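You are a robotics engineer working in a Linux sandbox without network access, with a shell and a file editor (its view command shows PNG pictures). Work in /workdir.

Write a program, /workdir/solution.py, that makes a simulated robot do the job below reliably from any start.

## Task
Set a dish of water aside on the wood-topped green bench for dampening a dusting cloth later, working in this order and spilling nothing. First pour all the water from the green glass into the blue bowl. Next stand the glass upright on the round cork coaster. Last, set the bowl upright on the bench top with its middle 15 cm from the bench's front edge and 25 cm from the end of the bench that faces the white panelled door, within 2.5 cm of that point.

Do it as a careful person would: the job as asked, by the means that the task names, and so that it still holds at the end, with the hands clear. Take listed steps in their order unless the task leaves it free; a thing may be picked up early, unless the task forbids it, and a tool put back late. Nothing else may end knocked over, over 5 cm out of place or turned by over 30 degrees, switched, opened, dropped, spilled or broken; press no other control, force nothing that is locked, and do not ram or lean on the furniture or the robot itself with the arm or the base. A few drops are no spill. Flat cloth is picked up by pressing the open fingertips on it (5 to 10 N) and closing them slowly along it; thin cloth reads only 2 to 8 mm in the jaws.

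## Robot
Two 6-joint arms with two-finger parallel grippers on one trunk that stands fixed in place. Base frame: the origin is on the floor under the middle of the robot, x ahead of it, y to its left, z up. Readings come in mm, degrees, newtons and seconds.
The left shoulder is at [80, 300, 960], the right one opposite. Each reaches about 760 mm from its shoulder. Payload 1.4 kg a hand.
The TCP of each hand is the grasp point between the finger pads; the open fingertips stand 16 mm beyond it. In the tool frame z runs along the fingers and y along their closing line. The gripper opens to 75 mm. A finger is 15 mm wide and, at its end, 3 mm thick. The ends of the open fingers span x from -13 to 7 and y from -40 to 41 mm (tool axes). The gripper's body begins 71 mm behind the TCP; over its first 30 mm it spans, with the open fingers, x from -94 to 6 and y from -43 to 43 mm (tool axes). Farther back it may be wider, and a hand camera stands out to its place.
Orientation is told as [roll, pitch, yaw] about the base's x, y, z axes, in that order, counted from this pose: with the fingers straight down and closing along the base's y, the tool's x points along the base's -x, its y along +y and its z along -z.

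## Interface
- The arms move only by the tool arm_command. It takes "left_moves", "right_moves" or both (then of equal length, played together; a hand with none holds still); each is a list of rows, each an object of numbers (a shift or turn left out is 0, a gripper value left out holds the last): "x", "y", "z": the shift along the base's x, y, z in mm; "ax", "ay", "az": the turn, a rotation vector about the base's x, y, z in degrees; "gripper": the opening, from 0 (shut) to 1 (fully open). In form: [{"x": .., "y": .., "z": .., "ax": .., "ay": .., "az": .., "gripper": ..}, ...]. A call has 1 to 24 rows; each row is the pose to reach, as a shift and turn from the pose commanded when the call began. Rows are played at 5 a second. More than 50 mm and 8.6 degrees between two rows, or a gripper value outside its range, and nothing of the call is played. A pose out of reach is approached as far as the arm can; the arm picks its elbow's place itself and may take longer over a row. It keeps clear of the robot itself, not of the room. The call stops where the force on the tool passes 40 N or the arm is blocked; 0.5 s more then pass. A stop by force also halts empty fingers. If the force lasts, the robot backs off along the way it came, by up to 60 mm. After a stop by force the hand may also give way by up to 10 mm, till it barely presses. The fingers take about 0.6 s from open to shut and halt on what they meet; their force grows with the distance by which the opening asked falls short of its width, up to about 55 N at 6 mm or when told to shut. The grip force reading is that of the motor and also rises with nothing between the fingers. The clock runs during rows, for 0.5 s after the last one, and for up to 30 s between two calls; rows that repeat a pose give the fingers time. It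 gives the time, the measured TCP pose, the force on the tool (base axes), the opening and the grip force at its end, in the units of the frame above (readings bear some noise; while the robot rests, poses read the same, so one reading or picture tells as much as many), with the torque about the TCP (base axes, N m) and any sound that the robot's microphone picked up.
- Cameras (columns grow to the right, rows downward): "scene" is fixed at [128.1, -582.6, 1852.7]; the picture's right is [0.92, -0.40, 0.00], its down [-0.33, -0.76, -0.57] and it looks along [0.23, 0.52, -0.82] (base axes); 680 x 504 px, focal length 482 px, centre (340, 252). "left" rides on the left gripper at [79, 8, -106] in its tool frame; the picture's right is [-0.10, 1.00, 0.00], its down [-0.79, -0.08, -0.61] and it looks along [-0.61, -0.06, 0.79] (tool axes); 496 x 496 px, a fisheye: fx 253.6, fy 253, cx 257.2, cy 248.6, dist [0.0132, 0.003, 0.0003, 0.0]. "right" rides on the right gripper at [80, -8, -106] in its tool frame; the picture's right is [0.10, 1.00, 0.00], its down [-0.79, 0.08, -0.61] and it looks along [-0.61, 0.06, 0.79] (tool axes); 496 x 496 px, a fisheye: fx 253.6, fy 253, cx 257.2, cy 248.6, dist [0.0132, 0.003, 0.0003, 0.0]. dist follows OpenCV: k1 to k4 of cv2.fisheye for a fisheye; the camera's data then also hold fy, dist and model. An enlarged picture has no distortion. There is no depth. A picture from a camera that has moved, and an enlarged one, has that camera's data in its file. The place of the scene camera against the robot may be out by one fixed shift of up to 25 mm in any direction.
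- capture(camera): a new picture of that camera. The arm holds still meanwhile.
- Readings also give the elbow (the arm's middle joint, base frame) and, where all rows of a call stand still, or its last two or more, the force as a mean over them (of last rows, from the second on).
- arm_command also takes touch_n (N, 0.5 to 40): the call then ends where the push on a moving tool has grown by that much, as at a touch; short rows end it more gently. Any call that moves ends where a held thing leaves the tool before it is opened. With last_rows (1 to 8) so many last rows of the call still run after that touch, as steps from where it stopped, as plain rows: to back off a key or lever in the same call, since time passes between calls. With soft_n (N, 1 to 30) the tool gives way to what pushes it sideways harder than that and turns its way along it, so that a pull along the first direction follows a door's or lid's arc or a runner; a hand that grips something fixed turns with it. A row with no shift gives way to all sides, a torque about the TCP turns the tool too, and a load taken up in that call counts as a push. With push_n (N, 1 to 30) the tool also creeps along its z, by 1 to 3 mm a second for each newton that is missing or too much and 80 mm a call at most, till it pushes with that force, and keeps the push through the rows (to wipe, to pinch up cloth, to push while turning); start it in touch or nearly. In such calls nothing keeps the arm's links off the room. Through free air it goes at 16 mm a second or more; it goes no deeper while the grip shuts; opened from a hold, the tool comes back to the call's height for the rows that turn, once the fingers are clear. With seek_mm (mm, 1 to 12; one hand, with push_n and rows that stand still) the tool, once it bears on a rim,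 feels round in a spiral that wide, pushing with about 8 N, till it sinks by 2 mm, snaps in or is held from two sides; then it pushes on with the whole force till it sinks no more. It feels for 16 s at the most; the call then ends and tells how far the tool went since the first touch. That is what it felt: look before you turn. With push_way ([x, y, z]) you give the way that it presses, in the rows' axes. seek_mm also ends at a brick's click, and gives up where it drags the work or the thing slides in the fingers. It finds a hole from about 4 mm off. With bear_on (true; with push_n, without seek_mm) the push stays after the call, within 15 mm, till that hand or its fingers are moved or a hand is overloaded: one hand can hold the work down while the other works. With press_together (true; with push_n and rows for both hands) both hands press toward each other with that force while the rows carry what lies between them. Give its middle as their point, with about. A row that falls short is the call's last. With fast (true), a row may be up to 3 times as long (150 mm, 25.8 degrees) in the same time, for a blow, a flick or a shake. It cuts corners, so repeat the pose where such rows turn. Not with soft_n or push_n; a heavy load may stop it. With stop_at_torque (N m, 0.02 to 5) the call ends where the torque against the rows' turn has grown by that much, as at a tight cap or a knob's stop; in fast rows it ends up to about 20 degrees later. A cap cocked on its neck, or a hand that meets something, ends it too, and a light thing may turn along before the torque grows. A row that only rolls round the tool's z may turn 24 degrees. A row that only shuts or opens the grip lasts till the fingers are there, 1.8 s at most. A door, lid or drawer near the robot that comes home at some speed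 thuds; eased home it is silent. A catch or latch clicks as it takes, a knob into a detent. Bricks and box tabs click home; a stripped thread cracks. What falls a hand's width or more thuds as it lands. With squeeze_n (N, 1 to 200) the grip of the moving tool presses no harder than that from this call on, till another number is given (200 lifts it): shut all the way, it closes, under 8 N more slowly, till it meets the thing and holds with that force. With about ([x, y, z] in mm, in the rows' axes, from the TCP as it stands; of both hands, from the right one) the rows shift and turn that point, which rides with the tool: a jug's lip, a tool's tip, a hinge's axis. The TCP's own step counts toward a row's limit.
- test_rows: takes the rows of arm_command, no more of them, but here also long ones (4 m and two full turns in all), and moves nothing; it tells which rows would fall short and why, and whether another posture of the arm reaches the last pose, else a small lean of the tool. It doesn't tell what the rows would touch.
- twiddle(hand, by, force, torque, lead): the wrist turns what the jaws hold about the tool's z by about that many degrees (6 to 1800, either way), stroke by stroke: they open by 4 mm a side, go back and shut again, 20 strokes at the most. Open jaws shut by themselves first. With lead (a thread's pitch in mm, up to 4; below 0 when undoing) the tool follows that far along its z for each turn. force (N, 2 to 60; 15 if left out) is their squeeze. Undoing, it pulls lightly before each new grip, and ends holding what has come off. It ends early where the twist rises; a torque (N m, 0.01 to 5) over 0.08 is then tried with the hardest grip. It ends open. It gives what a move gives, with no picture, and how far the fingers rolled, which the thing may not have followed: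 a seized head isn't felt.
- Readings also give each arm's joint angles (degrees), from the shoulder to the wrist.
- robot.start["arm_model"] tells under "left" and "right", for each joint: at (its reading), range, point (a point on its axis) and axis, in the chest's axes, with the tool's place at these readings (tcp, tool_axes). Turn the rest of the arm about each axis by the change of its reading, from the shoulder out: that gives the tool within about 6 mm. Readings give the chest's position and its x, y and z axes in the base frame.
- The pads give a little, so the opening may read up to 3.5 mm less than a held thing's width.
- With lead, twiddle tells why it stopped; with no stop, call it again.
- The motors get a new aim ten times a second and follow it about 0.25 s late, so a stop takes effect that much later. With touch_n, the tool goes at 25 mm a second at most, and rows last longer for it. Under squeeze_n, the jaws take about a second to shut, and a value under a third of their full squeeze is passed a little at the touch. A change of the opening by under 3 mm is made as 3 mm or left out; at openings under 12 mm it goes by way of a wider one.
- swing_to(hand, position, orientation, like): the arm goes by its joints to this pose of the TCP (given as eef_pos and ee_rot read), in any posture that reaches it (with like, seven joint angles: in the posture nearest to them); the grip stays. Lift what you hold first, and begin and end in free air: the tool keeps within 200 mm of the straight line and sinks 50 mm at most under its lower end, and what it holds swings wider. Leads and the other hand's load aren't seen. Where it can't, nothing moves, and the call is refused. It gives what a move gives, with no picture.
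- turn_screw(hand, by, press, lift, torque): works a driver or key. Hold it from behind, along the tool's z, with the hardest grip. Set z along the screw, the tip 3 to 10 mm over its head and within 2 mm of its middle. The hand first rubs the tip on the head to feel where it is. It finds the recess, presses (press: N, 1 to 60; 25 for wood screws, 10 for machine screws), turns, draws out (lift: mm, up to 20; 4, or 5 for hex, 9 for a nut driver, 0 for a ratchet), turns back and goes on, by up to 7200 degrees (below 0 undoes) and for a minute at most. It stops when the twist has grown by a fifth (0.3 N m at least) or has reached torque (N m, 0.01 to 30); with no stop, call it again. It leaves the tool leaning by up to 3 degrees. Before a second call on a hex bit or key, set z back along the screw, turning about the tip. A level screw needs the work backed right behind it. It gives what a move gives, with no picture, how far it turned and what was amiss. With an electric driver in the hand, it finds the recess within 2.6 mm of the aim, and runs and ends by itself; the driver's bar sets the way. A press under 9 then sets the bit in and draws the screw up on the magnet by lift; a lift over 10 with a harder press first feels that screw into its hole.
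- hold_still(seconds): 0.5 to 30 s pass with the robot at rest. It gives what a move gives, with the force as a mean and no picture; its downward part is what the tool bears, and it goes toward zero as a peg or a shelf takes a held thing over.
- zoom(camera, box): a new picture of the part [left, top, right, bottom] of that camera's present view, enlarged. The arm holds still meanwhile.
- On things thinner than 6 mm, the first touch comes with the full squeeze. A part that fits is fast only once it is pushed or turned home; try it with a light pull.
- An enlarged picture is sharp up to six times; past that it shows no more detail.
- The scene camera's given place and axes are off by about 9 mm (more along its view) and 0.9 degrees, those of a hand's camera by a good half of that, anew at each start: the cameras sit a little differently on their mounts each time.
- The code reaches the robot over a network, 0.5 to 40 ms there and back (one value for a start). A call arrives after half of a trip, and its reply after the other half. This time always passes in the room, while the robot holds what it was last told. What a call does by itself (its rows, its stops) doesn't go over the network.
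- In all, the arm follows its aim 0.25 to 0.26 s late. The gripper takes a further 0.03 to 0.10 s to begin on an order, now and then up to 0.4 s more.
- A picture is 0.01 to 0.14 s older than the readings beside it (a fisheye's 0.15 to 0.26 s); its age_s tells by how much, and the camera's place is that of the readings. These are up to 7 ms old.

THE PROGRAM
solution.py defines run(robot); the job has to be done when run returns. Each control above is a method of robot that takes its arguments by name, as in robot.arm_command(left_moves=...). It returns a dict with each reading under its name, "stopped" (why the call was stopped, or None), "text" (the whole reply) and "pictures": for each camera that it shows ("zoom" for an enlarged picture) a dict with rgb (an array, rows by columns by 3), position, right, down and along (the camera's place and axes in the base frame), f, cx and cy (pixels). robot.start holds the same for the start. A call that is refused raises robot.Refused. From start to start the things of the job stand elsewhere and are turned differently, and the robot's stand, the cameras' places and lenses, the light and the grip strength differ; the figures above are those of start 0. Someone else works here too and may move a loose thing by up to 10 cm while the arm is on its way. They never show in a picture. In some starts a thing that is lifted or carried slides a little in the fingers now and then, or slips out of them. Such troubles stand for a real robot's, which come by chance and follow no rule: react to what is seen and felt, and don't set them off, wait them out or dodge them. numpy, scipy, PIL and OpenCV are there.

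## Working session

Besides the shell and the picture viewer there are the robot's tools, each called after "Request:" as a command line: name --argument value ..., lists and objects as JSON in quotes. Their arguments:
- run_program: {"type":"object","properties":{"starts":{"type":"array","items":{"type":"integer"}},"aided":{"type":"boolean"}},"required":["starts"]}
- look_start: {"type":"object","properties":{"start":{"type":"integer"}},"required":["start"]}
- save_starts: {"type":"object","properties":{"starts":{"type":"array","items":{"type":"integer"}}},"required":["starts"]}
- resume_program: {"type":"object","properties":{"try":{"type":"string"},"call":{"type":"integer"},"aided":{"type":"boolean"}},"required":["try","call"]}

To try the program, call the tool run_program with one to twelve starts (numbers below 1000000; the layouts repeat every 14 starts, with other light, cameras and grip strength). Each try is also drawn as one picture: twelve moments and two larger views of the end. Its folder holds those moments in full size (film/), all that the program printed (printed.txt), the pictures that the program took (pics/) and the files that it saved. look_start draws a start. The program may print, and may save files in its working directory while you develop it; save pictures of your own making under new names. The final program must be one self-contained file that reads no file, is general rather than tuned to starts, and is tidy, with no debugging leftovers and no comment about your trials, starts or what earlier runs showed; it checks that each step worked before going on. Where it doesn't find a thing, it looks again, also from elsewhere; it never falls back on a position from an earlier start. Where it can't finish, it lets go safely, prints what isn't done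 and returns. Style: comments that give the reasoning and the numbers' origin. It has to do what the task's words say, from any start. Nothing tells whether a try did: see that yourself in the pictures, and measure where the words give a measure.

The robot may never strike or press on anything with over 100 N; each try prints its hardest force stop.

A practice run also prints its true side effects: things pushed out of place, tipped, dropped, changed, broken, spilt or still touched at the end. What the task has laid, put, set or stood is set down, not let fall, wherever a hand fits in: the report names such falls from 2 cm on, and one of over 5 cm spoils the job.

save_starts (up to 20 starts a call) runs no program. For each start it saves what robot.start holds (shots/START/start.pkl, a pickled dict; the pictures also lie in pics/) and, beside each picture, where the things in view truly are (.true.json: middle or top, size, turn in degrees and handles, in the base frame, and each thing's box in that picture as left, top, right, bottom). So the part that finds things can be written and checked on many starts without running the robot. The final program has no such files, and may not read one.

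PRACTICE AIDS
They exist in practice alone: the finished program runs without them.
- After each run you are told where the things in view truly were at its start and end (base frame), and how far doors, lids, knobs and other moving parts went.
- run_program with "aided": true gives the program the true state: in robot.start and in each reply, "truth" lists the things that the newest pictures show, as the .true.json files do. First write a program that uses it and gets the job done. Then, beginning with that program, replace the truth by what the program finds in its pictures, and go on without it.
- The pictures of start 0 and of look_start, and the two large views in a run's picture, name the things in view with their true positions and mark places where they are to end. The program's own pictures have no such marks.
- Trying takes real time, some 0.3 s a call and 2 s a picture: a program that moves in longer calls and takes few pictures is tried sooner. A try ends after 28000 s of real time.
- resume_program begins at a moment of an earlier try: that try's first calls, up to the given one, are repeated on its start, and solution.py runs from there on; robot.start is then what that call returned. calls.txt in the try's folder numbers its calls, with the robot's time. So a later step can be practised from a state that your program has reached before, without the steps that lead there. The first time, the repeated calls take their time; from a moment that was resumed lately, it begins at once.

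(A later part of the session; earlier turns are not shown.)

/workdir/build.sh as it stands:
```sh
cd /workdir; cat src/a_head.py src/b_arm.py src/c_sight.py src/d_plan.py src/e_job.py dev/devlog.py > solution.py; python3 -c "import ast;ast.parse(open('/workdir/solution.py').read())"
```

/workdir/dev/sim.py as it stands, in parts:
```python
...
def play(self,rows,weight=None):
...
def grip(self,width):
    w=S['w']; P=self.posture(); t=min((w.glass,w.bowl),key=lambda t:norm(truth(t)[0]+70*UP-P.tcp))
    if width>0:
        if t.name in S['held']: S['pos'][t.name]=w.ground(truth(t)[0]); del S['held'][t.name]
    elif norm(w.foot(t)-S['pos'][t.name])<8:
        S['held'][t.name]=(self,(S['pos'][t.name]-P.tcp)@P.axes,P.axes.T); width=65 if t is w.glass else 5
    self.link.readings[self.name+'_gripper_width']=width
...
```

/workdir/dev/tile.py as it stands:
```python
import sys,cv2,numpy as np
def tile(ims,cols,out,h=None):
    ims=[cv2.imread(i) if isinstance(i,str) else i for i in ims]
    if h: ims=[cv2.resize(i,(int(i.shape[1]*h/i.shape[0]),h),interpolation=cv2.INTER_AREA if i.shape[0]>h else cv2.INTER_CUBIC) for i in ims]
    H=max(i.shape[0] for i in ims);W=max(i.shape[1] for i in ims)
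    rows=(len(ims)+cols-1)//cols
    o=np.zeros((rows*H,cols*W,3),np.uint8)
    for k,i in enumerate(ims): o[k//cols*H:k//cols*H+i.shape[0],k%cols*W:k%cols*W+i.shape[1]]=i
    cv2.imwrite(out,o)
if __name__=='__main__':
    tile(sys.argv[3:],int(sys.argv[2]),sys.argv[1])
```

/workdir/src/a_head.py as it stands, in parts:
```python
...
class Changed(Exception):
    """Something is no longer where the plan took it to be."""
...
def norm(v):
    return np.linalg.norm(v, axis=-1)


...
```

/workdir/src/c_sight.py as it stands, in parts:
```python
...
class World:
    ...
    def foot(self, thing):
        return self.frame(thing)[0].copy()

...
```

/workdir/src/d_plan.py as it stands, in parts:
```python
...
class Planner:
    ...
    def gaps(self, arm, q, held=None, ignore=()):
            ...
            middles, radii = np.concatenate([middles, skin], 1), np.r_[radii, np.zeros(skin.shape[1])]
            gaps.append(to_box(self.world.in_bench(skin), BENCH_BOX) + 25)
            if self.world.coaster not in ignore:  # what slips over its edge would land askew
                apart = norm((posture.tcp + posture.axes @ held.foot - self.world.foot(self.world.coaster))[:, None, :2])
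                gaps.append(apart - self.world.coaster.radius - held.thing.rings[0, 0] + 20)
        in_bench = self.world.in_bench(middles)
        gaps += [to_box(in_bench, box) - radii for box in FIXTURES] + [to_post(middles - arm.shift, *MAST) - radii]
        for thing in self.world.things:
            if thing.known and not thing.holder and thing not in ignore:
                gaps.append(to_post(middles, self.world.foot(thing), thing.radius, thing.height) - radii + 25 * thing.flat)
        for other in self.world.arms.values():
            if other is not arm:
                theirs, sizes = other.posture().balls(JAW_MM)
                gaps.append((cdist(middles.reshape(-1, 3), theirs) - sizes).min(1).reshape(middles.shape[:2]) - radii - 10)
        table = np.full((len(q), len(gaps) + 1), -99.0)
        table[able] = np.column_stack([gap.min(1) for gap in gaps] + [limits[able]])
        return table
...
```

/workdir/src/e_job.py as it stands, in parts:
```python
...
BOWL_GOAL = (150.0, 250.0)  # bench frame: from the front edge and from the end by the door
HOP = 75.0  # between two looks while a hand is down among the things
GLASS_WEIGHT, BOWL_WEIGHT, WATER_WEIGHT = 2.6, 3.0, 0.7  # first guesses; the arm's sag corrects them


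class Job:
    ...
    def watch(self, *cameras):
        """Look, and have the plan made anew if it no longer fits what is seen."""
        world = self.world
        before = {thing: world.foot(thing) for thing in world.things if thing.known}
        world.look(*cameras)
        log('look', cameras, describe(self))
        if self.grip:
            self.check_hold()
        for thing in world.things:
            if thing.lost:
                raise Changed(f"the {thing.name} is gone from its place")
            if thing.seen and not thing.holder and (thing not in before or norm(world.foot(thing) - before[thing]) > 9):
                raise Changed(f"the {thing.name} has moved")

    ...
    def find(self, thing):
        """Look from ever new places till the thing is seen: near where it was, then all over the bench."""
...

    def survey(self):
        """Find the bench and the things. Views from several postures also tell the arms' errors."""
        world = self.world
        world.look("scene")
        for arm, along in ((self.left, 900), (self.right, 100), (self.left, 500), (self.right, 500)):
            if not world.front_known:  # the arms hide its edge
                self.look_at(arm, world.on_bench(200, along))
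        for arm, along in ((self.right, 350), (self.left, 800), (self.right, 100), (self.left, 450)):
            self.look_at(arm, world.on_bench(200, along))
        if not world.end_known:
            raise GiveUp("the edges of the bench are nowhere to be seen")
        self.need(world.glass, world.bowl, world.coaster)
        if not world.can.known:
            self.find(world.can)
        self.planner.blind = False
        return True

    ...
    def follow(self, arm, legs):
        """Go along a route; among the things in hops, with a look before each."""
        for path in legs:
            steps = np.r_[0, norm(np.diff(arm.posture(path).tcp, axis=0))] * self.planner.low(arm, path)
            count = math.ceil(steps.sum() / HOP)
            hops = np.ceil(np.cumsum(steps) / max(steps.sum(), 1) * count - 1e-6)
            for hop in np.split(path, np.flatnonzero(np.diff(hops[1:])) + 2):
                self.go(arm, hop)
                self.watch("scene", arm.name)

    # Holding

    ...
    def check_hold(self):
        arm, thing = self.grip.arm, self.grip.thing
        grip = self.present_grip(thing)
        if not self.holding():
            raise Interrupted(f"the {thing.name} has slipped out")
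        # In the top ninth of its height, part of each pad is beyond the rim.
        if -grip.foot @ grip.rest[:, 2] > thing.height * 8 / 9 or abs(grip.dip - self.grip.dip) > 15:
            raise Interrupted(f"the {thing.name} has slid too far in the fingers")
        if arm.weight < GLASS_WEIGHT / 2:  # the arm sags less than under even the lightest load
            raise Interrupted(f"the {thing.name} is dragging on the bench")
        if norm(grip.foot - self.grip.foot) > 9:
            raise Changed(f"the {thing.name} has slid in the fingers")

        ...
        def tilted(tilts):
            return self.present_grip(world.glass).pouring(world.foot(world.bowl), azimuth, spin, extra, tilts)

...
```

```bash
cd /workdir && ls runs | tail -30; ls runs/028* | head -30; cat dev/rp.py | head -70; for d in runs/02[5-8]*; do f=$d/log.txt; [ -f $f ] && echo "$d $(grep -B1 ' 72 ' $f | head -1 | cut -c1-200)"; done
```

```text
025_start227
025_start228
025_start229
025_start230
025_start231
026_start109
026_start227
026_start232
026_start233
026_start234
026_start235
026_start236
026_start237
026_start238
026_start241
026_start242
026_start249
027_start249
028_start252
028_start253
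028_start254
028_start255
028_start256
028_start257
028_start258
028_start259
028_start260
028_start261
028_start262
028_start265
runs/028_start252:
calls.txt
film
film.png
log.pkl
log.txt
pics
printed.txt
solution.py

runs/028_start253:
calls.txt
film
film.png
log.pkl
log.txt
pics
printed.txt
solution.py

runs/028_start254:
calls.txt
film
film.png
log.pkl
log.txt
pics
printed.txt
solution.py

"""perception-only replay: rp.py RUN call call ... -> tmp/a.png"""
import pickle,sys,time,os
for f in ('a_head','b_arm','c_sight','d_plan'): exec(open(f'/workdir/src/{f}.py').read())
from tile import tile
np.set_printoptions(precision=1,suppress=True,linewidth=200)
NAMES={'glass':'water glass','bowl':'stoneware bowl','can':'empty can','coaster':'cork coaster'}
class Fake:
    def __init__(s,log): s.start=log[0][2]; s.queue=[]
    def capture(s,camera): return s.queue.pop(0)
def drawing(world,view,pic,k=2):
    im=cv2.resize(pic['rgb'][...,::-1].copy(),None,fx=k,fy=k)
    d=cv2.resize(world.depths(view,None),None,fx=k,fy=k,interpolation=cv2.INTER_NEAREST)
    im[cv2.Canny((d<5e3).astype(np.uint8)*255,50,100)>0]=(255,0,255)
    for body,rays,normals,off,pts in world.edges.values():
        for u,n,r in zip(view.pixels(rays),view.pixels(rays+normals*np.nan_to_num(off)[:,None]/view.focus[0]) if len(rays) else [],off):
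            f=lambda u:tuple(((u+.5)*k-.5).round().astype(int))
            cv2.circle(im,f(u),2,(0,255,0) if abs(r)<1 else (0,0,255),-1); cv2.line(im,f(u),f(n),(0,255,255),1)
    return im
def replay(run,each=None,upto=1e9):
    log=pickle.load(open(f'/workdir/runs/{run}/log.pkl','rb')); robot=Fake(log); link=Link(robot); arms=[Arm(link,'left'),Arm(link,'right')]; world=World(link,arms)
    T={}; study=world.study; state={}
    def spy(view):
        study(view); k=state['k']; state['k']+=1
        for t in log[k][2].get('truth') or []: T[t['name']]=t
        if each: each(k,world,T,view,log[k][2]['pictures'][view.camera])
    world.study=spy; k=1
    while k<min(len(log),upto+1):
        n,kw,r=log[k]
        if n=='capture':
            j=k
            while j<len(log) and log[j][0]=='capture' and log[j][1]['camera'] not in [log[i][1]['camera'] for i in range(k,j)]: j+=1
            robot.queue=[log[i][2] for i in range(k,j)]; state['k']=k; world.look(*[log[i][1]['camera'] for i in range(k,j)]); k=j; continue
        if 'left_eef_pos' in r:
            link.readings=r
            for a in arms:
                g=[m.get('gripper') for m in kw.get(a.name+'_moves',[])]; t=min((world.glass,world.bowl),key=lambda t:norm(world.foot(t)+70*UP-a.posture().tcp))
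                if g and g[0]==0: world.attach(t,a,0.)
                if g and g[0]==1 and t.holder: world.detach(t)
        k+=1
    return world,T
def line(k,w,T,view):
    out=f'{k} {view.camera[:3]}'
    for t in w.things:
        if not t.known: out+=f' {t.name[:3]}?'; continue
        f,ax=w.frame(t); out+=f' {t.name[:3]}{"+" if t.seen else "!" if t.missed else "-"}'
        U=T.get(NAMES[t.name])
        out+=str(f+ax[:,2]*{'glass':65,'bowl':31,'can':61,'coaster':3}[t.name]-U['centre'] if U else f.round()).replace('  ',' ').replace('[ ','[')
        if t.holder:
            g=Grip(t.holder,t,*w.own_pose(t)); out+=' H(h %.1f dip %.1f z %.1f tilt %.1f w %.1f)'%(-g.foot@g.rest[:,2],g.dip,f[2]-900,angle_between(ax[:,2],UP),t.holder.width)
    return out
if __name__=='__main__':
    ks=[int(a) for a in sys.argv[2:]]; ims=[]
    def each(k,w,T,view,pic):
        if k in ks: ims.append(drawing(w,view,pic))
        if not ks or min(ks)-4<=k: print(line(k,w,T,view))
    replay(sys.argv[1],each,max(ks) if ks else 1e9)
    if ims: tile(ims,2,'/workdir/tmp/a.png',h=800)
runs/025_start1 51 look ('scene', 'left')  gla+[-2.2 -0.7 -1.1] H(h 105.9 dip 4.1 z 44.2 tilt 31.1) bow+[-1.5 -2.9 -0. ] can+[-2.7 -3.2 0. ] coa-[-2.3 -2.5 0.1]
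runs/025_start109 88 look ('scene', 'left')  gla+[-4.  3.1 0.7] H(h 103.5 dip 3.6 z 45.4 tilt 30.0) bow+[-2.6 3.8 -0. ] can+[-5.9 3.  0. ] coa+[-6.1 3.5 -0.3]
runs/025_start13 54 look ('scene', 'left')  gla+[-6.9 -5.8 1.4] H(h 94.7 dip 7.8 z 45.1 tilt 30.0) bow+[-6.7 -6.2 -0. ] can+[-4.2 -6.4 0. ] coa+[-5.7 -7. -0.1]
runs/025_start212 44 look ('scene', 'left')  gla+[-5.3 -1.  1.7] H(h 92.4 dip 7.8 z 41.0 tilt 31.0) bow+[-5.7 -1.4 -0. ] can+[-5.2 -2.3 0. ] coa+[-6.3 -2.9 0. ]
runs/025_start224 48 look ('scene', 'left')  gla+[-5. -1.  2.1] H(h 75.9 dip 20.9 z 42.9 tilt 30.2) bow+[-3.9 -2.4 -0. ] can+[-2.2 -3.  0. ] coa+[-3.4 -4.3 0.1]
runs/025_start225 50 look ('scene', 'left')  gla+[-6.8 -0.8 1.1] H(h 102.4 dip 5.5 z 45.1 tilt 30.6) bow+[-5.8 1.4 -0. ] can+[-7.8 1.5 0. ] coa+[-7.2 1.6 0.2]
runs/025_start226 44 look ('scene', 'left')  gla+[-1.8 1.9 1.3] H(h 94.1 dip 6.9 z 42.5 tilt 30.9) bow+[0.5 4.6 -0. ] can+[-1.7 2.2 0. ] coa+[-3.2 3.7 -0.1]
runs/025_start227 75 look ('scene', 'left')  gla+[-13.2 -19.5 24.8] H(h 95.7 dip 17.8 z 41.6 tilt 28.4) bow+[-10.2 -3.9 -0. ] can+[-8.4 -6.1 -0. ] coa+[-8.9 -4.2 0.1]
runs/025_start228 59 look ('scene', 'left')  gla+[-11.9 -0.8 -0.6] H(h 104.5 dip 3.0 z 51.0 tilt 29.8) bow+[-12.4 -1.5 -0. ] can+[-10.  -2.3  0. ] coa+[-9.9 -3.1 -0.1]
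runs/025_start229 42 look ('scene', 'left')  gla+[-9.7 -3.2 1.1] H(h 79.9 dip 21.8 z 43.1 tilt 30.5) bow+[-8.1 -2.2 -0. ] can+[-5. -3.5 -0. ] coa+[-6.7 -3.5 0.2]
runs/025_start230 50 look ('scene', 'left')  gla+[-6.4 0.4 0.8] H(h 77.1 dip 20.7 z 36.7 tilt 30.2) bow+[-4.5 0.2 -0. ] can+[-2.7 0.1 0. ] coa+[-4.4 -0.8 -0.1]
runs/025_start231 50 look ('scene', 'left')  gla+[1.5 -4.8 0.3] H(h 92.1 dip 8.6 z 45.3 tilt 28.8) bow+[2.7 -3.5 -0. ] can-[4.5 -4.7 -0. ] coa+[1. -5.4 0.1]
runs/026_start109 57 look ('scene', 'left')  gla+[-5.6 3.1 1.4] H(h 104.2 dip 3.3 z 49.0 tilt 29.8) bow+[-3.8 2.9 -0. ] can+[-7.3 2.  0. ] coa+[-7.6 2.6 -0.3]
runs/026_start227 95 look ('scene', 'left')  gla+[-17.4 -2.6  0.5] H(h 93.7 dip 8.4 z 46.8 tilt 29.2) bow+[-16.4 -1.5 -0. ] can+[-16.1 -3.1  0. ] coa+[-15.9 -0.9  0. ]
runs/026_start232 62 look ('scene', 'left')  gla+[-3.4 -1.7 1.5] H(h 99.5 dip 3.4 z 47.7 tilt 29.0) bow+[-3. -1.4 -0. ] can+[1.3 -3.4 -0. ] coa+[0.9 -4.7 -0.4]
runs/026_start233 43 look ('scene', 'left')  gla+[6.9 2.5 0.6] H(h 79.9 dip 21.5 z 41.1 tilt 29.6) bow+[7.7 2.8 -0. ] can+[4.6 3.6 0. ] coa+[4.1 3.9 -0.1]
runs/026_start234 44 look ('scene', 'left')  gla+[5.6 -5.2 0.6] H(h 101.7 dip 3.5 z 46.0 tilt 29.5) bow+[4.3 -4.6 -0. ] can-[8.9 -5.  0. ] coa+[3.7 -7.3 -0. ]
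runs/026_start235 56 look ('scene', 'left')  gla+[2.9 0.1 1. ] H(h 101.6 dip 1.2 z 49.7 tilt 30.1) bow+[5.  1.4 -0. ] can+[4.4 -0.8 0. ] coa+[3.2 -1.1 -0. ]
runs/026_start236 53 look ('scene', 'left')  gla+[0.6 -9.  1.6] H(h 103.0 dip 1.7 z 39.1 tilt 29.6) bow+[2.2 -6.7 -0. ] can+[7. -9.1 -0. ] coa+[4.2 -9.6 -0.1]
runs/026_start237 50 look ('scene', 'left')  gla+[-6.9 -5.2 2.4] H(h 91.8 dip 7.3 z 44.8 tilt 29.5) bow+[-5.8 -5.3 -0. ] can+[-3.7 -6.1 -0. ] coa+[-6.1 -6.1 -0.1]
runs/026_start238 45 look ('scene', 'left')  gla+[-1.4 1.7 0.8] H(h 79.4 dip 21.0 z 40.2 tilt 29.4) bow+[0.6 1.9 -0. ] can+[-1.8 3.2 -0. ] coa+[-1.4 2.4 -0.1]
runs/026_start241 60 look ('scene', 'left')  gla+[0.5 -2.9 -0.6] H(h 106.1 dip 3.9 z 45.9 tilt 29.7) bow+[1.5 -2.2 -0. ] can+[0.6 -2.5 0. ] coa+[0.9 -1.8 0. ]
runs/026_start242 61 look ('scene', 'left')  gla+[-10.  3.9  3.5] H(h 102.9 dip 6.1 z 44.9 tilt 27.7) bow+[-9.5 3.7 -0. ] can+[-10.6  2.  0. ] coa+[-10.2  2.5 -0.4]
runs/026_start249 77 look ('scene', 'left')  gla+[-5.6 2.8 2.8] H(h 100.3 dip 1.6 z 45.4 tilt 29.8) bow+[-3.5 2.5 -0. ] can+[-5.4 0.6 0. ] coa+[-5.5 1.7 -0.3]
runs/028_start252 47 look ('scene', 'left')  gla+[5.5 1.9 1.6] H(h 78.5 dip 20.6 z 42.1 tilt 27.8) bow+[6.7 2.7 -0. ] can+[5.  4.1 -0. ] coa+[5.1 3. 0. ]
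runs/028_start253 94 look ('scene', 'left')  gla+[-3.1 -3.7 -2. ] H(h 105.0 dip 5.0 z 48.7 tilt 30.0) bow+[-2.4 -2. -0. ] can-[-2.9 -10.8 -0. ] coa+[-2.5 -3.6 0.3]
runs/028_start254 47 look ('scene', 'left')  gla+[-0.4 -0.6 0.8] H(h 102.1 dip 3.6 z 45.0 tilt 30.9) bow+[-0.4 0.7 -0. ] can+[0.3 0.3 0. ] coa+[-0.5 -0.6 -0. ]
runs/028_start255 66 look ('scene', 'left')  gla+[3.6 -3.9 1.7] H(h 96.5 dip 3.1 z 45.9 tilt 29.0) bow+[5.3 -3.4 -0. ] can+[3. -3.2 -0. ] coa+[3.2 -2.2 0.1]
runs/028_start256 70 look ('scene', 'left')  gla+[-6.2 3.7 1.3] H(h 102.3 dip 0.9 z 52.0 tilt 29.8) bow+[-2.6 4.5 -0. ] can+[-5.8 1.6 0. ] coa+[-5.4 2.3 -0.2]
runs/028_start257 46 look ('scene', 'left')  gla+[-6.8 -2.  1. ] H(h 92.6 dip 10.1 z 42.5 tilt 29.6) bow+[-6.5 -0.4 -0. ] can+[-5.4 -3.6 0. ] coa+[-6. -1.2 -0.1]
runs/028_start258 50 look ('scene', 'left')  gla+[-11.3 -4.1  1.6] H(h 78.1 dip 21.2 z 42.6 tilt 30.5) bow+[-8.4 -0.5 -0. ] can+[-8.6 -4.5 -0. ] coa-[-10.  -1.5 -0.1]
runs/028_start259 53 look ('scene', 'left')  gla+[-2.5 -0.5 0.9] H(h 78.9 dip 20.9 z 38.8 tilt 28.5) bow+[-1.5 -0.7 -0. ] can-[-4.8 -1.6 -0. ] coa+[-4.6 -1.1 0.1]
runs/028_start260 51 look ('scene', 'left')  gla+[-11.9  1.6  2.1] H(h 102.1 dip 3.3 z 50.7 tilt 29.8) bow+[-11.8  2.4 -0. ] can+[-9.  4.4 0. ] coa+[-8.4 2.2 -0.2]
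runs/028_start261 43 look ('scene', 'left')  gla+[11.5 -2.7 1.5] H(h 78.9 dip 19.9 z 48.0 tilt 29.6) bow+[12.7 -2.7 -0. ] can+[12.1 -4.2 -0. ] coa+[10.3 -3.9 0. ]
runs/028_start262 48 look ('scene', 'left')  gla+[-8.4 -3.6 0.1] H(h 92.1 dip 9.6 z 44.1 tilt 28.8) bow+[-8.4 -2.5 -0. ] can-[-8.8 -2.4 -0. ] coa+[-10.4 -3.  0. ]
runs/028_start265 49 look ('scene', 'left')  gla+[-6.2 -0.4 1.2] H(h 93.9 dip 8.6 z 50.2 tilt 30.6) bow+[-6.1 -1.8 -0. ] can+[-8.5 78.2 0. ] coa+[-7.9 -2.6 0. ]
```

```bash
cd /workdir && sed -n '/take right bowl/,$p' runs/028_start260/log.txt | cut -c1-230 | head -90; grep -h -A1 'take .* bowl' runs/02[5-8]*/log.txt | grep take | awk '{print $3,$6}' | sort | uniq -c
```

```text
89 take right bowl dip 36 spin 30 [-0. -0. -1.] 1
90 go right miss 2.1 -> 2.1 w 0.00 width 75.1
92 look ('scene', 'right')  gla+[-11.4  2.1 -0.5] bow+[-24.5 59.1  0. ] can+[-12.7  5.5  0. ] coa+[-11.9  4.  -0.4]
93 go right miss 1.7 -> 1.7 w 0.00 width 75.1
95 look ('scene', 'right')  gla+[-11.5  2.  -0.5] bow+[-24.6 59.1  0. ] can+[-12.8  5.5  0. ] coa+[-12.  4.  -0.4]
96 go right miss 2.3 -> 2.3 w 0.00 width 75.1
98 look ('scene', 'right')  gla+[-11.4  2.  -0.5] bow+[-24.5 59.1  0. ] can+[-12.9  5.6  0. ] coa+[-12.  4.  -0.4]
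99 go right miss 2.1 -> 2.1 w 0.00 width 75.1
99 CHANGED (unfrozen bowl)
101 look ('scene', 'right')  gla+[-11.7  1.9 -0.5] bow+[-13.4  3.7 -0. ] can+[-13.1  5.5 -0. ] coa+[-12.3  4.1 -0.4]
101 CHANGED the bowl has moved
103 go right miss 2.7 -> 2.7 w 0.00 width 75.1
105 look_at right  gla+[-11.8  2.  -0.5] bow+[-13.6  3.7  0. ] can+[-13.  5.6 -0. ] coa+[-12.3  4.1 -0.4]
105 take right bowl dip 36 spin 20 [-0. -0. -1.] 1
106 go right miss 4.7 -> 4.7 w 0.00 width 75.1
108 look ('scene', 'right')  gla+[-11.8  2.  -0.5] bow+[-13.4  3.6 -0. ] can+[-13.  5.5 -0. ] coa+[-12.2  4.1 -0.4]
109 go right miss 5.6 -> 5.6 w 0.00 width 75.1
111 look ('scene', 'right')  gla+[-11.8  1.9 -0.5] bow+[-13.4  3.6 -0. ] can+[-13.  5.5  0. ] coa+[-12.3  4.1 -0.4]
112 go right miss 4.6 -> 4.6 w 0.00 width 75.1
114 look ('scene', 'right')  gla+[-11.8  1.9 -0.5] bow+[-13.3  3.5 -0. ] can+[-13.  5.5 -0. ] coa+[-12.3  4.1 -0.4]
116 go right miss 3.6 -> 0.7 w 0.00 width 75.1
119 go right miss 4.0 -> 1.0 w 0.00 width 75.1
120 look ('right',)  gla-[-11.8  1.8 -0.5] bow+[-13.3  3.6 -0. ] can-[-13.1  5.4 -0. ] coa-[-12.3  4.  -0.4]
122 go right miss 4.1 -> 0.6 w 0.00 width 75.1
124 go right miss 4.2 -> 0.9 w 0.00 width 75.1
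125 look ('right',)  gla-[-11.8  1.8 -0.5] bow+[-13.3  3.5 -0. ] can-[-13.1  5.4 -0. ] coa-[-12.3  4.  -0.4]
126 shut 7.4
128 lift miss 4.5 -> 3.3 w 3.58 5.2
130 look ('right', 'scene')  gla+[-11.8  1.8 -0.5] bow+[-3.6 10. -2.2] H(h 53.7 dip 36.4 z 11.8 tilt 0.8) can+[-13.1  5.4 -0. ] coa+[-12.3  4.1 -0.4]
130 CHANGED the bowl has slid in the fingers
130 stand bowl spin 0.0 [-0. -0. -1.] [0. 0. 0.] 1
131 go right miss 2.2 -> 2.2 w 3.58 width 4.8
133 look ('scene', 'right')  gla+[-11.8  1.8 -0.5] bow+[-3.7 8. -2.7] H(h 53.8 dip 36.2 z 13.3 tilt 0.5) can+[-13.1  5.4  0. ] coa+[-12.3  4.1 -0.4]
134 STOP stopped in row 6 (right hand): the held thing left the tool; the commanded pose is now the measured one
134 INTERRUPTED stopped in row 6 (right hand): the held thing left the tool; the commanded pose is now the measured one
138 go right miss 2.7 -> 2.7 w 0.00 width 75.1
141 recovered  gla+[-6.2 0.7 -0.5] bow+[-6.  0.8 -0. ] can+[-7.5 3.7 0. ] coa+[-6.7 2.8 -0.5]
141 take right bowl dip 36 spin 10 [-0. -0. -1.] 1
142 go right miss 1.7 -> 1.7 w 0.00 width 75.1
144 look ('scene', 'right')  gla+[-6.2 0.6 -0.5] bow+[-6.1 0.8 -0. ] can+[-7.5 3.6 0. ] coa+[-6.7 2.7 -0.5]
145 go right miss 0.9 -> 0.9 w 0.00 width 75.1
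146 go right miss 0.9 -> 0.9 w 0.00 width 75.1
147 look ('right',)  gla-[-6.2 0.6 -0.5] bow+[-6.1 0.8 -0. ] can-[-7.5 3.6 0. ] coa-[-6.7 2.8 -0.5]
148 go right miss 1.9 -> 1.9 w 0.00 width 75.1
149 go right miss 1.7 -> 1.7 w 0.00 width 75.1
150 look ('right',)  gla-[-6.2 0.6 -0.5] bow+[-6.1 0.7 -0. ] can-[-7.5 3.6 0. ] coa-[-6.7 2.8 -0.5]
151 shut 4.1
153 lift miss 13.5 -> 2.7 w 2.56 3.0
155 look ('right', 'scene')  gla+[-6.2 0.5 -0.5] bow+[-5.7 2.2 1.7] H(h 67.4 dip 34.5 z 2.7 tilt 2.2) can+[-7.5 3.6 -0. ] coa+[-6.7 2.7 -0.5]
155 INTERRUPTED the bowl has slid too far in the fingers
158 down [3.8 0.8 0.2] 3.0
161 go right miss 2.2 -> 2.2 w 0.00 width 75.1
164 recovered  gla+[-6.1 0.4 -0.5] bow+[-5.4 2. -0. ] can+[-7.4 3.4 0. ] coa+[-6.6 2.6 -0.5]
164 take right bowl dip 36 spin 10 [-0. -0. -1.] 1
165 go right miss 2.0 -> 2.0 w 0.00 width 75.1
167 look ('scene', 'right')  gla+[-6.1 0.4 -0.5] bow+[-5.4 2. -0. ] can+[-7.4 3.4 -0. ] coa+[-6.6 2.5 -0.5]
168 go right miss 0.9 -> 0.9 w 0.00 width 75.1
169 go right miss 1.6 -> 1.6 w 0.00 width 75.1
170 look ('right',)  gla-[-6.1 0.4 -0.5] bow+[-5.4 1.9 -0. ] can-[-7.4 3.4 0. ] coa-[-6.6 2.5 -0.5]
171 go right miss 1.2 -> 1.2 w 0.00 width 75.1
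173 go right miss 2.7 -> 0.5 w 0.00 width 75.1
174 look ('right',)  gla-[-6.1 0.4 -0.5] bow+[-5.4 1.9 -0. ] can-[-7.4 3.4 0. ] coa-[-6.6 2.5 -0.5]
175 shut 4.4
178 lift miss 8.4 -> 1.8 w 3.24 3.3
180 look ('right', 'scene')  gla+[-6.  0.4 -0.5] bow+[2.  4.4 -1.2] H(h 63.2 dip 34.9 z 8.9 tilt 2.1) can+[-7.4 3.4 -0. ] coa+[-6.5 2.5 -0.5]
180 INTERRUPTED the bowl has slid too far in the fingers
184 go right miss 4.8 -> 2.2 w 3.79 width 3.3
185 down [ 0.2  0.6 -1.2] 3.3
188 go right miss 2.5 -> 2.5 w 0.00 width 75.1
191 recovered  gla+[-5.6 0.5 -0.5] bow+[-4.8 1.6 -0. ] can+[-6.9 3.4 0. ] coa+[-6.1 2.5 -0.6]
193 go right miss 1.5 -> 1.5 w 0.00 width 75.1
195 look_at right  gla+[-5.6 0.4 -0.5] bow+[-4.9 1.6 0. ] can+[-6.8 3.3 -0. ] coa+[-6.  2.5 -0.6]
195 take right bowl dip 36 spin 20 [-0. -0. -1.] 1
196 go right miss 4.5 -> 4.5 w 0.00 width 75.1
198 look ('scene', 'right')  gla+[-5.6 0.3 -0.5] bow+[-5.  1.6 -0. ] can+[-6.7 3.3 0. ] coa+[-6.  2.4 -0.6]
199 go right miss 4.4 -> 4.4 w 0.00 width 75.1
201 look ('scene', 'right')  gla+[-5.6 0.3 -0.5] bow+[-4.9 1.6 -0. ] can+[-6.8 3.3 -0. ] coa+[-6.  2.4 -0.6]
202 go right miss 3.3 -> 3.3 w 0.00 width 75.1
204 look ('scene', 'right')  gla+[-5.6 0.3 -0.5] bow+[-4.9 1.6 -0. ] can+[-6.8 3.2 -0. ] coa+[-6.  2.4 -0.6]
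206 go right miss 2.1 -> 1.6 w 0.00 width 75.1
208 go right miss 3.9 -> 0.7 w 0.00 width 75.1
209 look ('right',)  gla-[-5.6 0.3 -0.5] bow+[-4.9 1.6 -0. ] can-[-6.8 3.2 -0. ] coa-[-6.  2.3 -0.6]
210 go right miss 0.5 -> 0.5 w 0.00 width 75.1
212 go right miss 2.4 -> 0.7 w 0.00 width 75.1
213 look ('right',)  gla-[-5.7 0.3 -0.5] bow+[-4.9 1.6 -0. ] can-[-6.8 3.2 -0. ] coa-[-6.1 2.3 -0.6]
214 shut 7.4
215 lift miss 3.2 -> 3.2 w 3.70 7.4
217 look ('right', 'scene')  gla+[-5.7 0.3 -0.5] bow+[-5.8 3.9 1.1] H(h 49.1 dip 36.5 z 20.1 tilt 1.1) can+[-6.8 3.2 -0. ] coa+[-6.1 2.3 -0.6]
217 stand bowl spin 0.0 [-0. -0. -1.] [0. 0. 0.] 1
218 go right miss 2.8 -> 2.8 w 3.70 width 7.4
     52 right 36
```

```bash
cd /workdir && for d in runs/02[4568]*; do f=$d/log.txt; [ -f $f ] && awk -v d=$d '/take /{t=$4; dip=$6} /shut/{if(t=="bowl"){w=$3; printf "%s dip %s shut %s", d,dip,w; p=1}} /lift miss/{if(p){printf " | w %s width %s", $8,$9}} /look/{if(p&&/H\(/){match($0,/H\([^)]*\)/); print " ",substr($0,RSTART,RLENGTH); p=0}} /INTERR|CHANGED/{if(p){print " " $0; p=0}}' $f; done
```

```text
runs/024_start210 dip 36 shut 8.9 | w 3.00 width 8.9  H(h 49.8 dip 35.7 z 22.6 tilt 1.4)
runs/024_start210 dip 36 shut 9.3 | w 3.70 width 8.9  H(h 47.4 dip 39.6 z 19.4 tilt 2.6)
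runs/024_start212 dip 36 shut 8.4 | w 3.70 width 8.4  H(h 48.5 dip 36.9 z 17.9 tilt 0.9)
runs/024_start212 dip 36 shut 4.3 | w 3.31 width 3.4  H(h 53.2 dip 38.3 z 13.5 tilt 2.0)
runs/024_start214 dip 36 shut 8.8 | w 3.00 width 8.8  H(h 50.5 dip 36.3 z 18.8 tilt 1.1)
runs/024_start214 dip 36 shut 8.8 | w 3.96 width 8.8  H(h 48.6 dip 36.1 z 22.6 tilt 1.2)
runs/024_start215 dip 36 shut 8.6 | w 3.83 width 8.6  H(h 49.0 dip 35.7 z 20.6 tilt 1.0)
runs/024_start216 dip 36 shut 8.8 | w 3.70 width 8.8  H(h 49.8 dip 36.7 z 22.3 tilt 1.0)
runs/024_start217 dip 36 shut 8.3 | w 3.70 width 8.3  H(h 50.0 dip 35.6 z 20.4 tilt 1.6)
runs/024_start220 dip 36 shut 7.3 | w 3.70 width 7.3  H(h 51.0 dip 36.3 z 18.9 tilt 1.5)
runs/024_start223 dip 36 shut 4.8 | w 3.70 width 4.8  H(h 50.8 dip 36.8 z 20.2 tilt 0.3)
runs/025_start1 dip 36 shut 3.6 | w 3.70 width 3.6  H(h 50.2 dip 37.1 z 18.3 tilt 0.8)
runs/025_start109 dip 36 shut 5.2 | w 3.70 width 5.2  H(h 50.3 dip 37.4 z 21.5 tilt 1.2)
runs/025_start13 dip 36 shut 5.4 | w 3.70 width 5.3  H(h 49.8 dip 36.5 z 18.7 tilt 0.6)
runs/025_start212 dip 36 shut 7.9 | w 3.70 width 7.7  H(h 50.4 dip 35.9 z 23.7 tilt 1.2)
runs/025_start224 dip 36 shut 9.0 | w 3.70 width 9.0  H(h 49.4 dip 36.4 z 23.9 tilt 1.1)
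runs/025_start225 dip 36 shut 3.6 | w 3.99 width 3.6  H(h 50.5 dip 37.1 z 23.7 tilt 1.4)
runs/025_start226 dip 36 shut 7.8 | w 3.70 width 7.8  H(h 50.7 dip 37.1 z 22.6 tilt 0.6)
runs/025_start227 dip 36 shut 4.5 | w 3.70 width 4.5  H(h 50.3 dip 36.5 z 20.1 tilt 1.4)
runs/025_start228 dip 36 shut 8.7 | w 3.92 width 8.7  H(h 49.5 dip 36.3 z 22.8 tilt 1.1)
runs/025_start229 dip 36 shut 8.6 | w 3.70 width 8.6  H(h 49.5 dip 36.5 z 21.6 tilt 0.6)
runs/025_start230 dip 36 shut 9.0 | w 3.70 width 8.7  H(h 50.0 dip 36.5 z 20.5 tilt 0.4)
runs/025_start231 dip 36 shut 7.2 | w 3.70 width 7.2  H(h 49.6 dip 36.9 z 22.4 tilt 1.0)
runs/026_start109 dip 36 shut 8.5 | w 3.70 width 8.5  H(h 49.2 dip 36.4 z 19.3 tilt 0.6)
runs/026_start227 dip 36 shut 4.0 | w 3.70 width 4.0  H(h 50.0 dip 37.1 z 19.1 tilt 1.5)
runs/026_start232 dip 36 shut 7.7 | w 3.70 width 7.3  H(h 51.0 dip 36.3 z 18.4 tilt 1.3)
runs/026_start233 dip 36 shut 8.4 | w 4.40 width 8.4  H(h 47.7 dip 36.6 z 20.7 tilt 1.0)
runs/026_start234 dip 36 shut 7.2 | w 3.70 width 7.2  H(h 48.2 dip 35.2 z 20.8 tilt 0.8)
runs/026_start235 dip 36 shut 5.9 | w 3.70 width 5.9  H(h 50.4 dip 37.2 z 21.5 tilt 0.9)
runs/026_start236 dip 36 shut 3.7 | w 4.21 width 3.7  H(h 50.3 dip 36.6 z 17.0 tilt 1.1)
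runs/026_start237 dip 36 shut 5.2 | w 3.56 width 5.2  H(h 49.0 dip 36.7 z 20.7 tilt 0.8)
runs/026_start238 dip 36 shut 8.3 | w 3.70 width 8.1  H(h 49.5 dip 36.3 z 23.7 tilt 0.7)
runs/026_start241 dip 36 shut 7.5 | w 4.08 width 7.5  H(h 50.0 dip 35.2 z 21.8 tilt 1.3)
runs/026_start242 dip 36 shut 8.8 | w 3.70 width 8.8  H(h 50.0 dip 36.8 z 19.5 tilt 1.2)
runs/026_start249 dip 36 shut 5.8 | w 3.70 width 5.8  H(h 50.2 dip 37.4 z 20.6 tilt 1.1)
runs/028_start252 dip 36 shut 9.0 | w 3.70 width 9.0  H(h 48.2 dip 37.7 z 22.9 tilt 1.5)
runs/028_start253 dip 36 shut 4.1 | w 3.70 width 4.1  H(h 49.6 dip 37.4 z 17.6 tilt 1.5)
runs/028_start254 dip 36 shut 7.4 | w 3.70 width 7.4  H(h 50.8 dip 36.8 z 21.9 tilt 1.3)
runs/028_start255 dip 36 shut 7.2 | w 4.07 width 7.2  H(h 49.8 dip 35.5 z 21.0 tilt 0.9)
runs/028_start256 dip 36 shut 8.4 | w 3.70 width 8.4  H(h 49.2 dip 36.6 z 18.5 tilt 0.9)
runs/028_start257 dip 36 shut 8.5 | w 3.70 width 8.5  H(h 51.2 dip 35.4 z 21.3 tilt 1.0)
runs/028_start258 dip 36 shut 8.7 | w 3.70 width 8.7  H(h 51.1 dip 36.1 z 20.5 tilt 0.9)
runs/028_start258 dip 36 shut 8.1 | w 3.70 width 8.1  H(h 50.6 dip 36.1 z 21.4 tilt 0.7)
runs/028_start259 dip 36 shut 7.8 | w 3.70 width 7.8  H(h 49.7 dip 36.1 z 21.8 tilt 0.9)
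runs/028_start260 dip 36 shut 7.4 | w 3.58 width 5.2  H(h 53.7 dip 36.4 z 11.8 tilt 0.8)
runs/028_start260 dip 36 shut 4.1 | w 2.56 width 3.0  H(h 67.4 dip 34.5 z 2.7 tilt 2.2)
runs/028_start260 dip 36 shut 4.4 | w 3.24 width 3.3  H(h 63.2 dip 34.9 z 8.9 tilt 2.1)
runs/028_start260 dip 36 shut 7.4 | w 3.70 width 7.4  H(h 49.1 dip 36.5 z 20.1 tilt 1.1)
runs/028_start261 dip 36 shut 8.4 | w 3.70 width 8.4  H(h 47.8 dip 35.1 z 21.9 tilt 1.6)
runs/028_start262 dip 36 shut 7.5 | w 3.70 width 7.5  H(h 47.1 dip 36.5 z 19.2 tilt 1.4)
runs/028_start265 dip 36 shut 5.5 | w 3.70 width 5.5  H(h 50.3 dip 36.1 z 19.0 tilt 0.5)
```

```bash
cd /workdir && mkdir -p tmp/src_bak_028 && cp src/*.py tmp/src_bak_028/ && python3 - <<'E'
import re
p='src/e_job.py'; s=open(p).read()
s=s.replace('''    def survey(self):''','''    def confirm(self, thing):
        """Where a hand hid the thing in the last look, the other makes sure that it is still in its place."""
        before = self.world.foot(thing)
        if not self.find(thing) or norm(self.world.foot(thing) - before) > MOVED:
            raise Changed(f"the {thing.name} is not where it was")

    def survey(self):''')
s=s.replace('''            self.watch("scene", arm.name)
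            arm.play(tilted(np.arange(30, 73, 3.0)))''','''            self.watch("scene", arm.name)
            self.confirm(world.bowl)
            arm.play(tilted(np.arange(30, 73, 3.0)))''')
s=s.replace('''            if thing.seen and not thing.holder and (thing not in before or norm(world.foot(thing) - before[thing]) > 9):
                raise Changed(f"the {thing.name} has moved")''','''            if thing.seen and not thing.holder and norm(world.foot(thing) - before.get(thing, np.inf)) > MOVED:
                raise Changed(f"the {thing.name} has moved")''')
s=s.replace("if norm(grip.foot - self.grip.foot) > 9:","if norm(grip.foot - self.grip.foot) > MOVED:")
s=s.replace('''HOP = 75.0  # between two looks while a hand is down among the things
''','''HOP = 75.0  # between two looks while a hand is down among the things
MOVED = 9.0  # three times the error of a look, and less than the room that a plan leaves
''')
open(p,'w').write(s)
p='src/d_plan.py'; s=open(p).read()
s=s.replace("if thing.known and not thing.holder and thing not in ignore:","if thing.known and thing.holder is not arm and thing not in ignore:")
open(p,'w').write(s)
E
awk 'length>120{print FILENAME":"FNR": "length}' src/*.py; cat dev/sim.py | head -120
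```

```text
src/c_sight.py:379: 121
src/c_sight.py:394: 127
src/c_sight.py:396: 123
src/d_plan.py:104: 121
src/d_plan.py:110: 123
src/d_plan.py:114: 123
src/d_plan.py:259: 127
src/e_job.py:58: 135
src/e_job.py:104: 121
src/e_job.py:216: 128
"""kinematic mock of the whole job with a thing moved at a random moment: sim.py first last [thing]"""
import pickle,sys,time,os,traceback
for f in ('a_head','b_arm','c_sight','d_plan','e_job'): exec(open(f'/workdir/src/{f}.py').read())
from mock import LAY,setq
from multiprocessing import Pool
np.set_printoptions(precision=0,suppress=True,linewidth=200)
V=os.environ.get('V'); S={}
def log(*a):
    if V: print(*a)
    if a[0] in ('CHANGED','INTERRUPTED'): S['ev'].append(str(a[1])[:40])
    if a[0]=='take': S['ev'].append(a[1][0]+a[2][0]+a[3][4:6])
def describe(job): return ''
class Refused(Exception): pass
def refresh(arm):
    P=Posture(arm.side,arm.q); r=arm.link.readings
    r[arm.name+'_eef_pos']=P.tcp; r[arm.name+'_ee_rot']=Rotation.from_matrix(P.axes@FINGERS_DOWN).as_euler('xyz',degrees=True)
def truth(t):
    if t.name in S['held']:
        arm,f,R=S['held'][t.name]; P=arm.posture(); return P.tcp+P.axes@f,P.axes@R
    return S['pos'][t.name],np.eye(3)
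def maybe_move(arm):
    w=S['w']; t=getattr(w,S['which'])
    if S['moved'] is not None or os.environ.get('STILL') or t.name in S['held']: return
    d=norm(arm.posture().tcp-S['pos'][t.name]-60*UP)
    if S['when']=='near' and not(150<d<S['dist'] and not S['job'].planner.blind): return
    if t is w.coaster and norm(S['pos']['glass']-S['pos']['coaster'])<50: return
    rng=S['rng']
    for _ in range(50):
        p=S['pos'][t.name]+heading(rng.uniform(0,360))*rng.uniform(50,100); b=w.in_bench(p)
        if b[0]<t.radius+10 or to_box(b,PRESS[0])<t.radius+10: continue
        if min(norm(p[:2]-a.posture().shoulder[:2]) for a in w.arms.values())>max(S['reach'],min(norm(S['pos'][t.name][:2]-a.posture().shoulder[:2]) for a in w.arms.values())): continue
        if any(norm((p-truth(o)[0])[:2])<t.radius+o.radius+15 for o in w.things if o is not t): continue
        if any((to_post(m,p,t.radius,t.height)-r).min()<40 for m,r in [a.posture().balls(75) for a in w.arms.values()]): continue
        S['moved']=(S['pos'][t.name][:2].copy(),p[:2].copy(),'poured' if S['job'].poured else 'held' if S['held'] else 'early'); S['pos'][t.name]=p; log('MOVE',t.name,p); return
def play(self,rows,weight=None):
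    if weight is not None: self.weight=weight
    w=S['w']
    for q in np.asarray(rows,float):
        assert np.all(np.isfinite(q)),'nan row'
        setq(self,np.clip(q,JOINT_LOW-2,JOINT_HIGH+2)); refresh(self); maybe_move(self)
        m,r=self.posture().balls(75)
        for t in w.things:
            if t.name in S['held']: continue
            foot=S['pos'][t.name]; g=to_post(m,foot,t.radius,t.height)-r
            gripping=t in (w.glass,w.bowl) and norm(w.foot(t)-foot)<10 and norm(self.posture().tcp-foot-70*UP)<190
            if not gripping and g.min()<0: S['hit'].add(self.name+'>'+t.name)
            for n in S['held']:
                h=getattr(w,n); sk=placed(*truth(h),h.surface(12))
                if to_post(sk,foot,t.radius,t.height).min()<-1 and not t.flat: S['hit'].add(n+'>'+t.name)
        if 'glass' in S['held']:
            f,R=truth(w.glass); tilt=angle_between(R[:,2],UP)
            if tilt>40:
                lip=f+131*R[:,2]-34*unit(UP-R[2,2]*R[:,2])
                if norm((lip-S['pos']['bowl'])[:2])>50 and S['water']: S['hit'].add('spill')
                if tilt>100: S['water']=False
Arm.play=play
def grip(self,width):
    w=S['w']; P=self.posture(); t=min((w.glass,w.bowl),key=lambda t:norm(truth(t)[0]+70*UP-P.tcp))
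    if width>0:
        if t.name in S['held']: S['pos'][t.name]=w.ground(truth(t)[0]); del S['held'][t.name]
    elif norm(w.foot(t)-S['pos'][t.name])<8:
        S['held'][t.name]=(self,(S['pos'][t.name]-P.tcp)@P.axes,P.axes.T); width=65 if t is w.glass else 5
    self.link.readings[self.name+'_gripper_width']=width
Arm.grip=grip
def look(w,*cams):
    S['looks']+=1
    for t in w.things:
        t.missed=False; t.seen=S['rng'].random()<0.9
        if t.seen and not t.holder:
            t.known=True; w.belief.reset(t.name,np.r_[S['pos'][t.name],0,0],STANDING_FOUND)
World.look=look
def one(seed):
    rng=np.random.default_rng(seed); k=seed%14; L=LAY[k]
    while seed>=10000:
        front,end=L[4][0]-287,rng.choice([-680,-630,-580,-530,-480,-430,-380,-330,-280]); U=rng.uniform
        P=np.array([(U(35,230),U(500,900)),(U(60,170),U(340,560)),(U(70,380),U(630,920)),(120,U(740,1020)) if U()<.7 else (U(45,190),870)])+(front,end)
        D=cdist(P,P)+999*np.eye(4); A=cdist(np.vstack([P[:3],(front+150,end+250)]),[(80,300),(80,-300)])
        if D.min()>130 and A[:3,0].max()<740 and A[[1,3],1].max()<680 and to_box(np.c_[P[:3]-(front,end),[0,0,0]],PRESS[0]).min()>48:
            L=[*map(tuple,P.round()),(front+287,end+860)]; break
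    class R:
        start=pickle.load(open(f'/workdir/shots/{k}/start.pkl','rb'))
        def hold_still(s,seconds): return {}
    R.Refused=Refused
    init=Job.__init__
    def new(job,robot):
        init(job,robot); w=job.world; S.update(job=job,w=w)
        w.belief.reset('bench',(L[4][0]-287,L[4][1]-860,0),(1,1,1)); w.front_known=w.end_known=True
        for a in w.arms.values():
            sh=rng.normal(0,(8,4,3)); a.shift=sh; w.belief.mean[w.belief.index[a.name][6:]]=sh
        job.planner.random=rng
    Job.__init__=new
    which=sys.argv[3] if len(sys.argv)>3 else ['glass','bowl','coaster','can'][seed//14%4]
    S.update(rng=rng,pos={n:np.r_[p,900.] for n,p in zip(('glass','bowl','coaster','can'),L)},held={},ev=[],hit=set(),looks=0,water=True,which=which,moved=None,when=rng.choice(['near','near','early']),dist=rng.uniform(200,350),reach=720)
    out=[]; globals()['print']=(lambda *a:out.append(' '.join(map(str,a)))) if not V else __builtins__.print
    t=time.time()
    try: run(R())
    except Exception: out.append(traceback.format_exc()[-400:])
    del globals()['print']; Job.__init__=init
    ok=out and out[0].startswith('Done') and not S['hit']
    return '%s %d L%d %s %s looks %d %.0fs %s %s %s'%('ok  ' if ok else 'FAIL',seed,k,which,S['moved'],S['looks'],time.time()-t,S['ev'][:8],S['hit'] or '','' if ok else [[o.split('; ')[-1] for o in out],np.array(L).tolist()])
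if __name__=='__main__':
    seeds=range(int(sys.argv[1]),int(sys.argv[2]))
    if V: print(one(seeds[0]))
    else:
        for l in Pool(2).imap(one,seeds): print(l.replace('array','').replace('.,',',').replace('.]',']'),flush=True)
```

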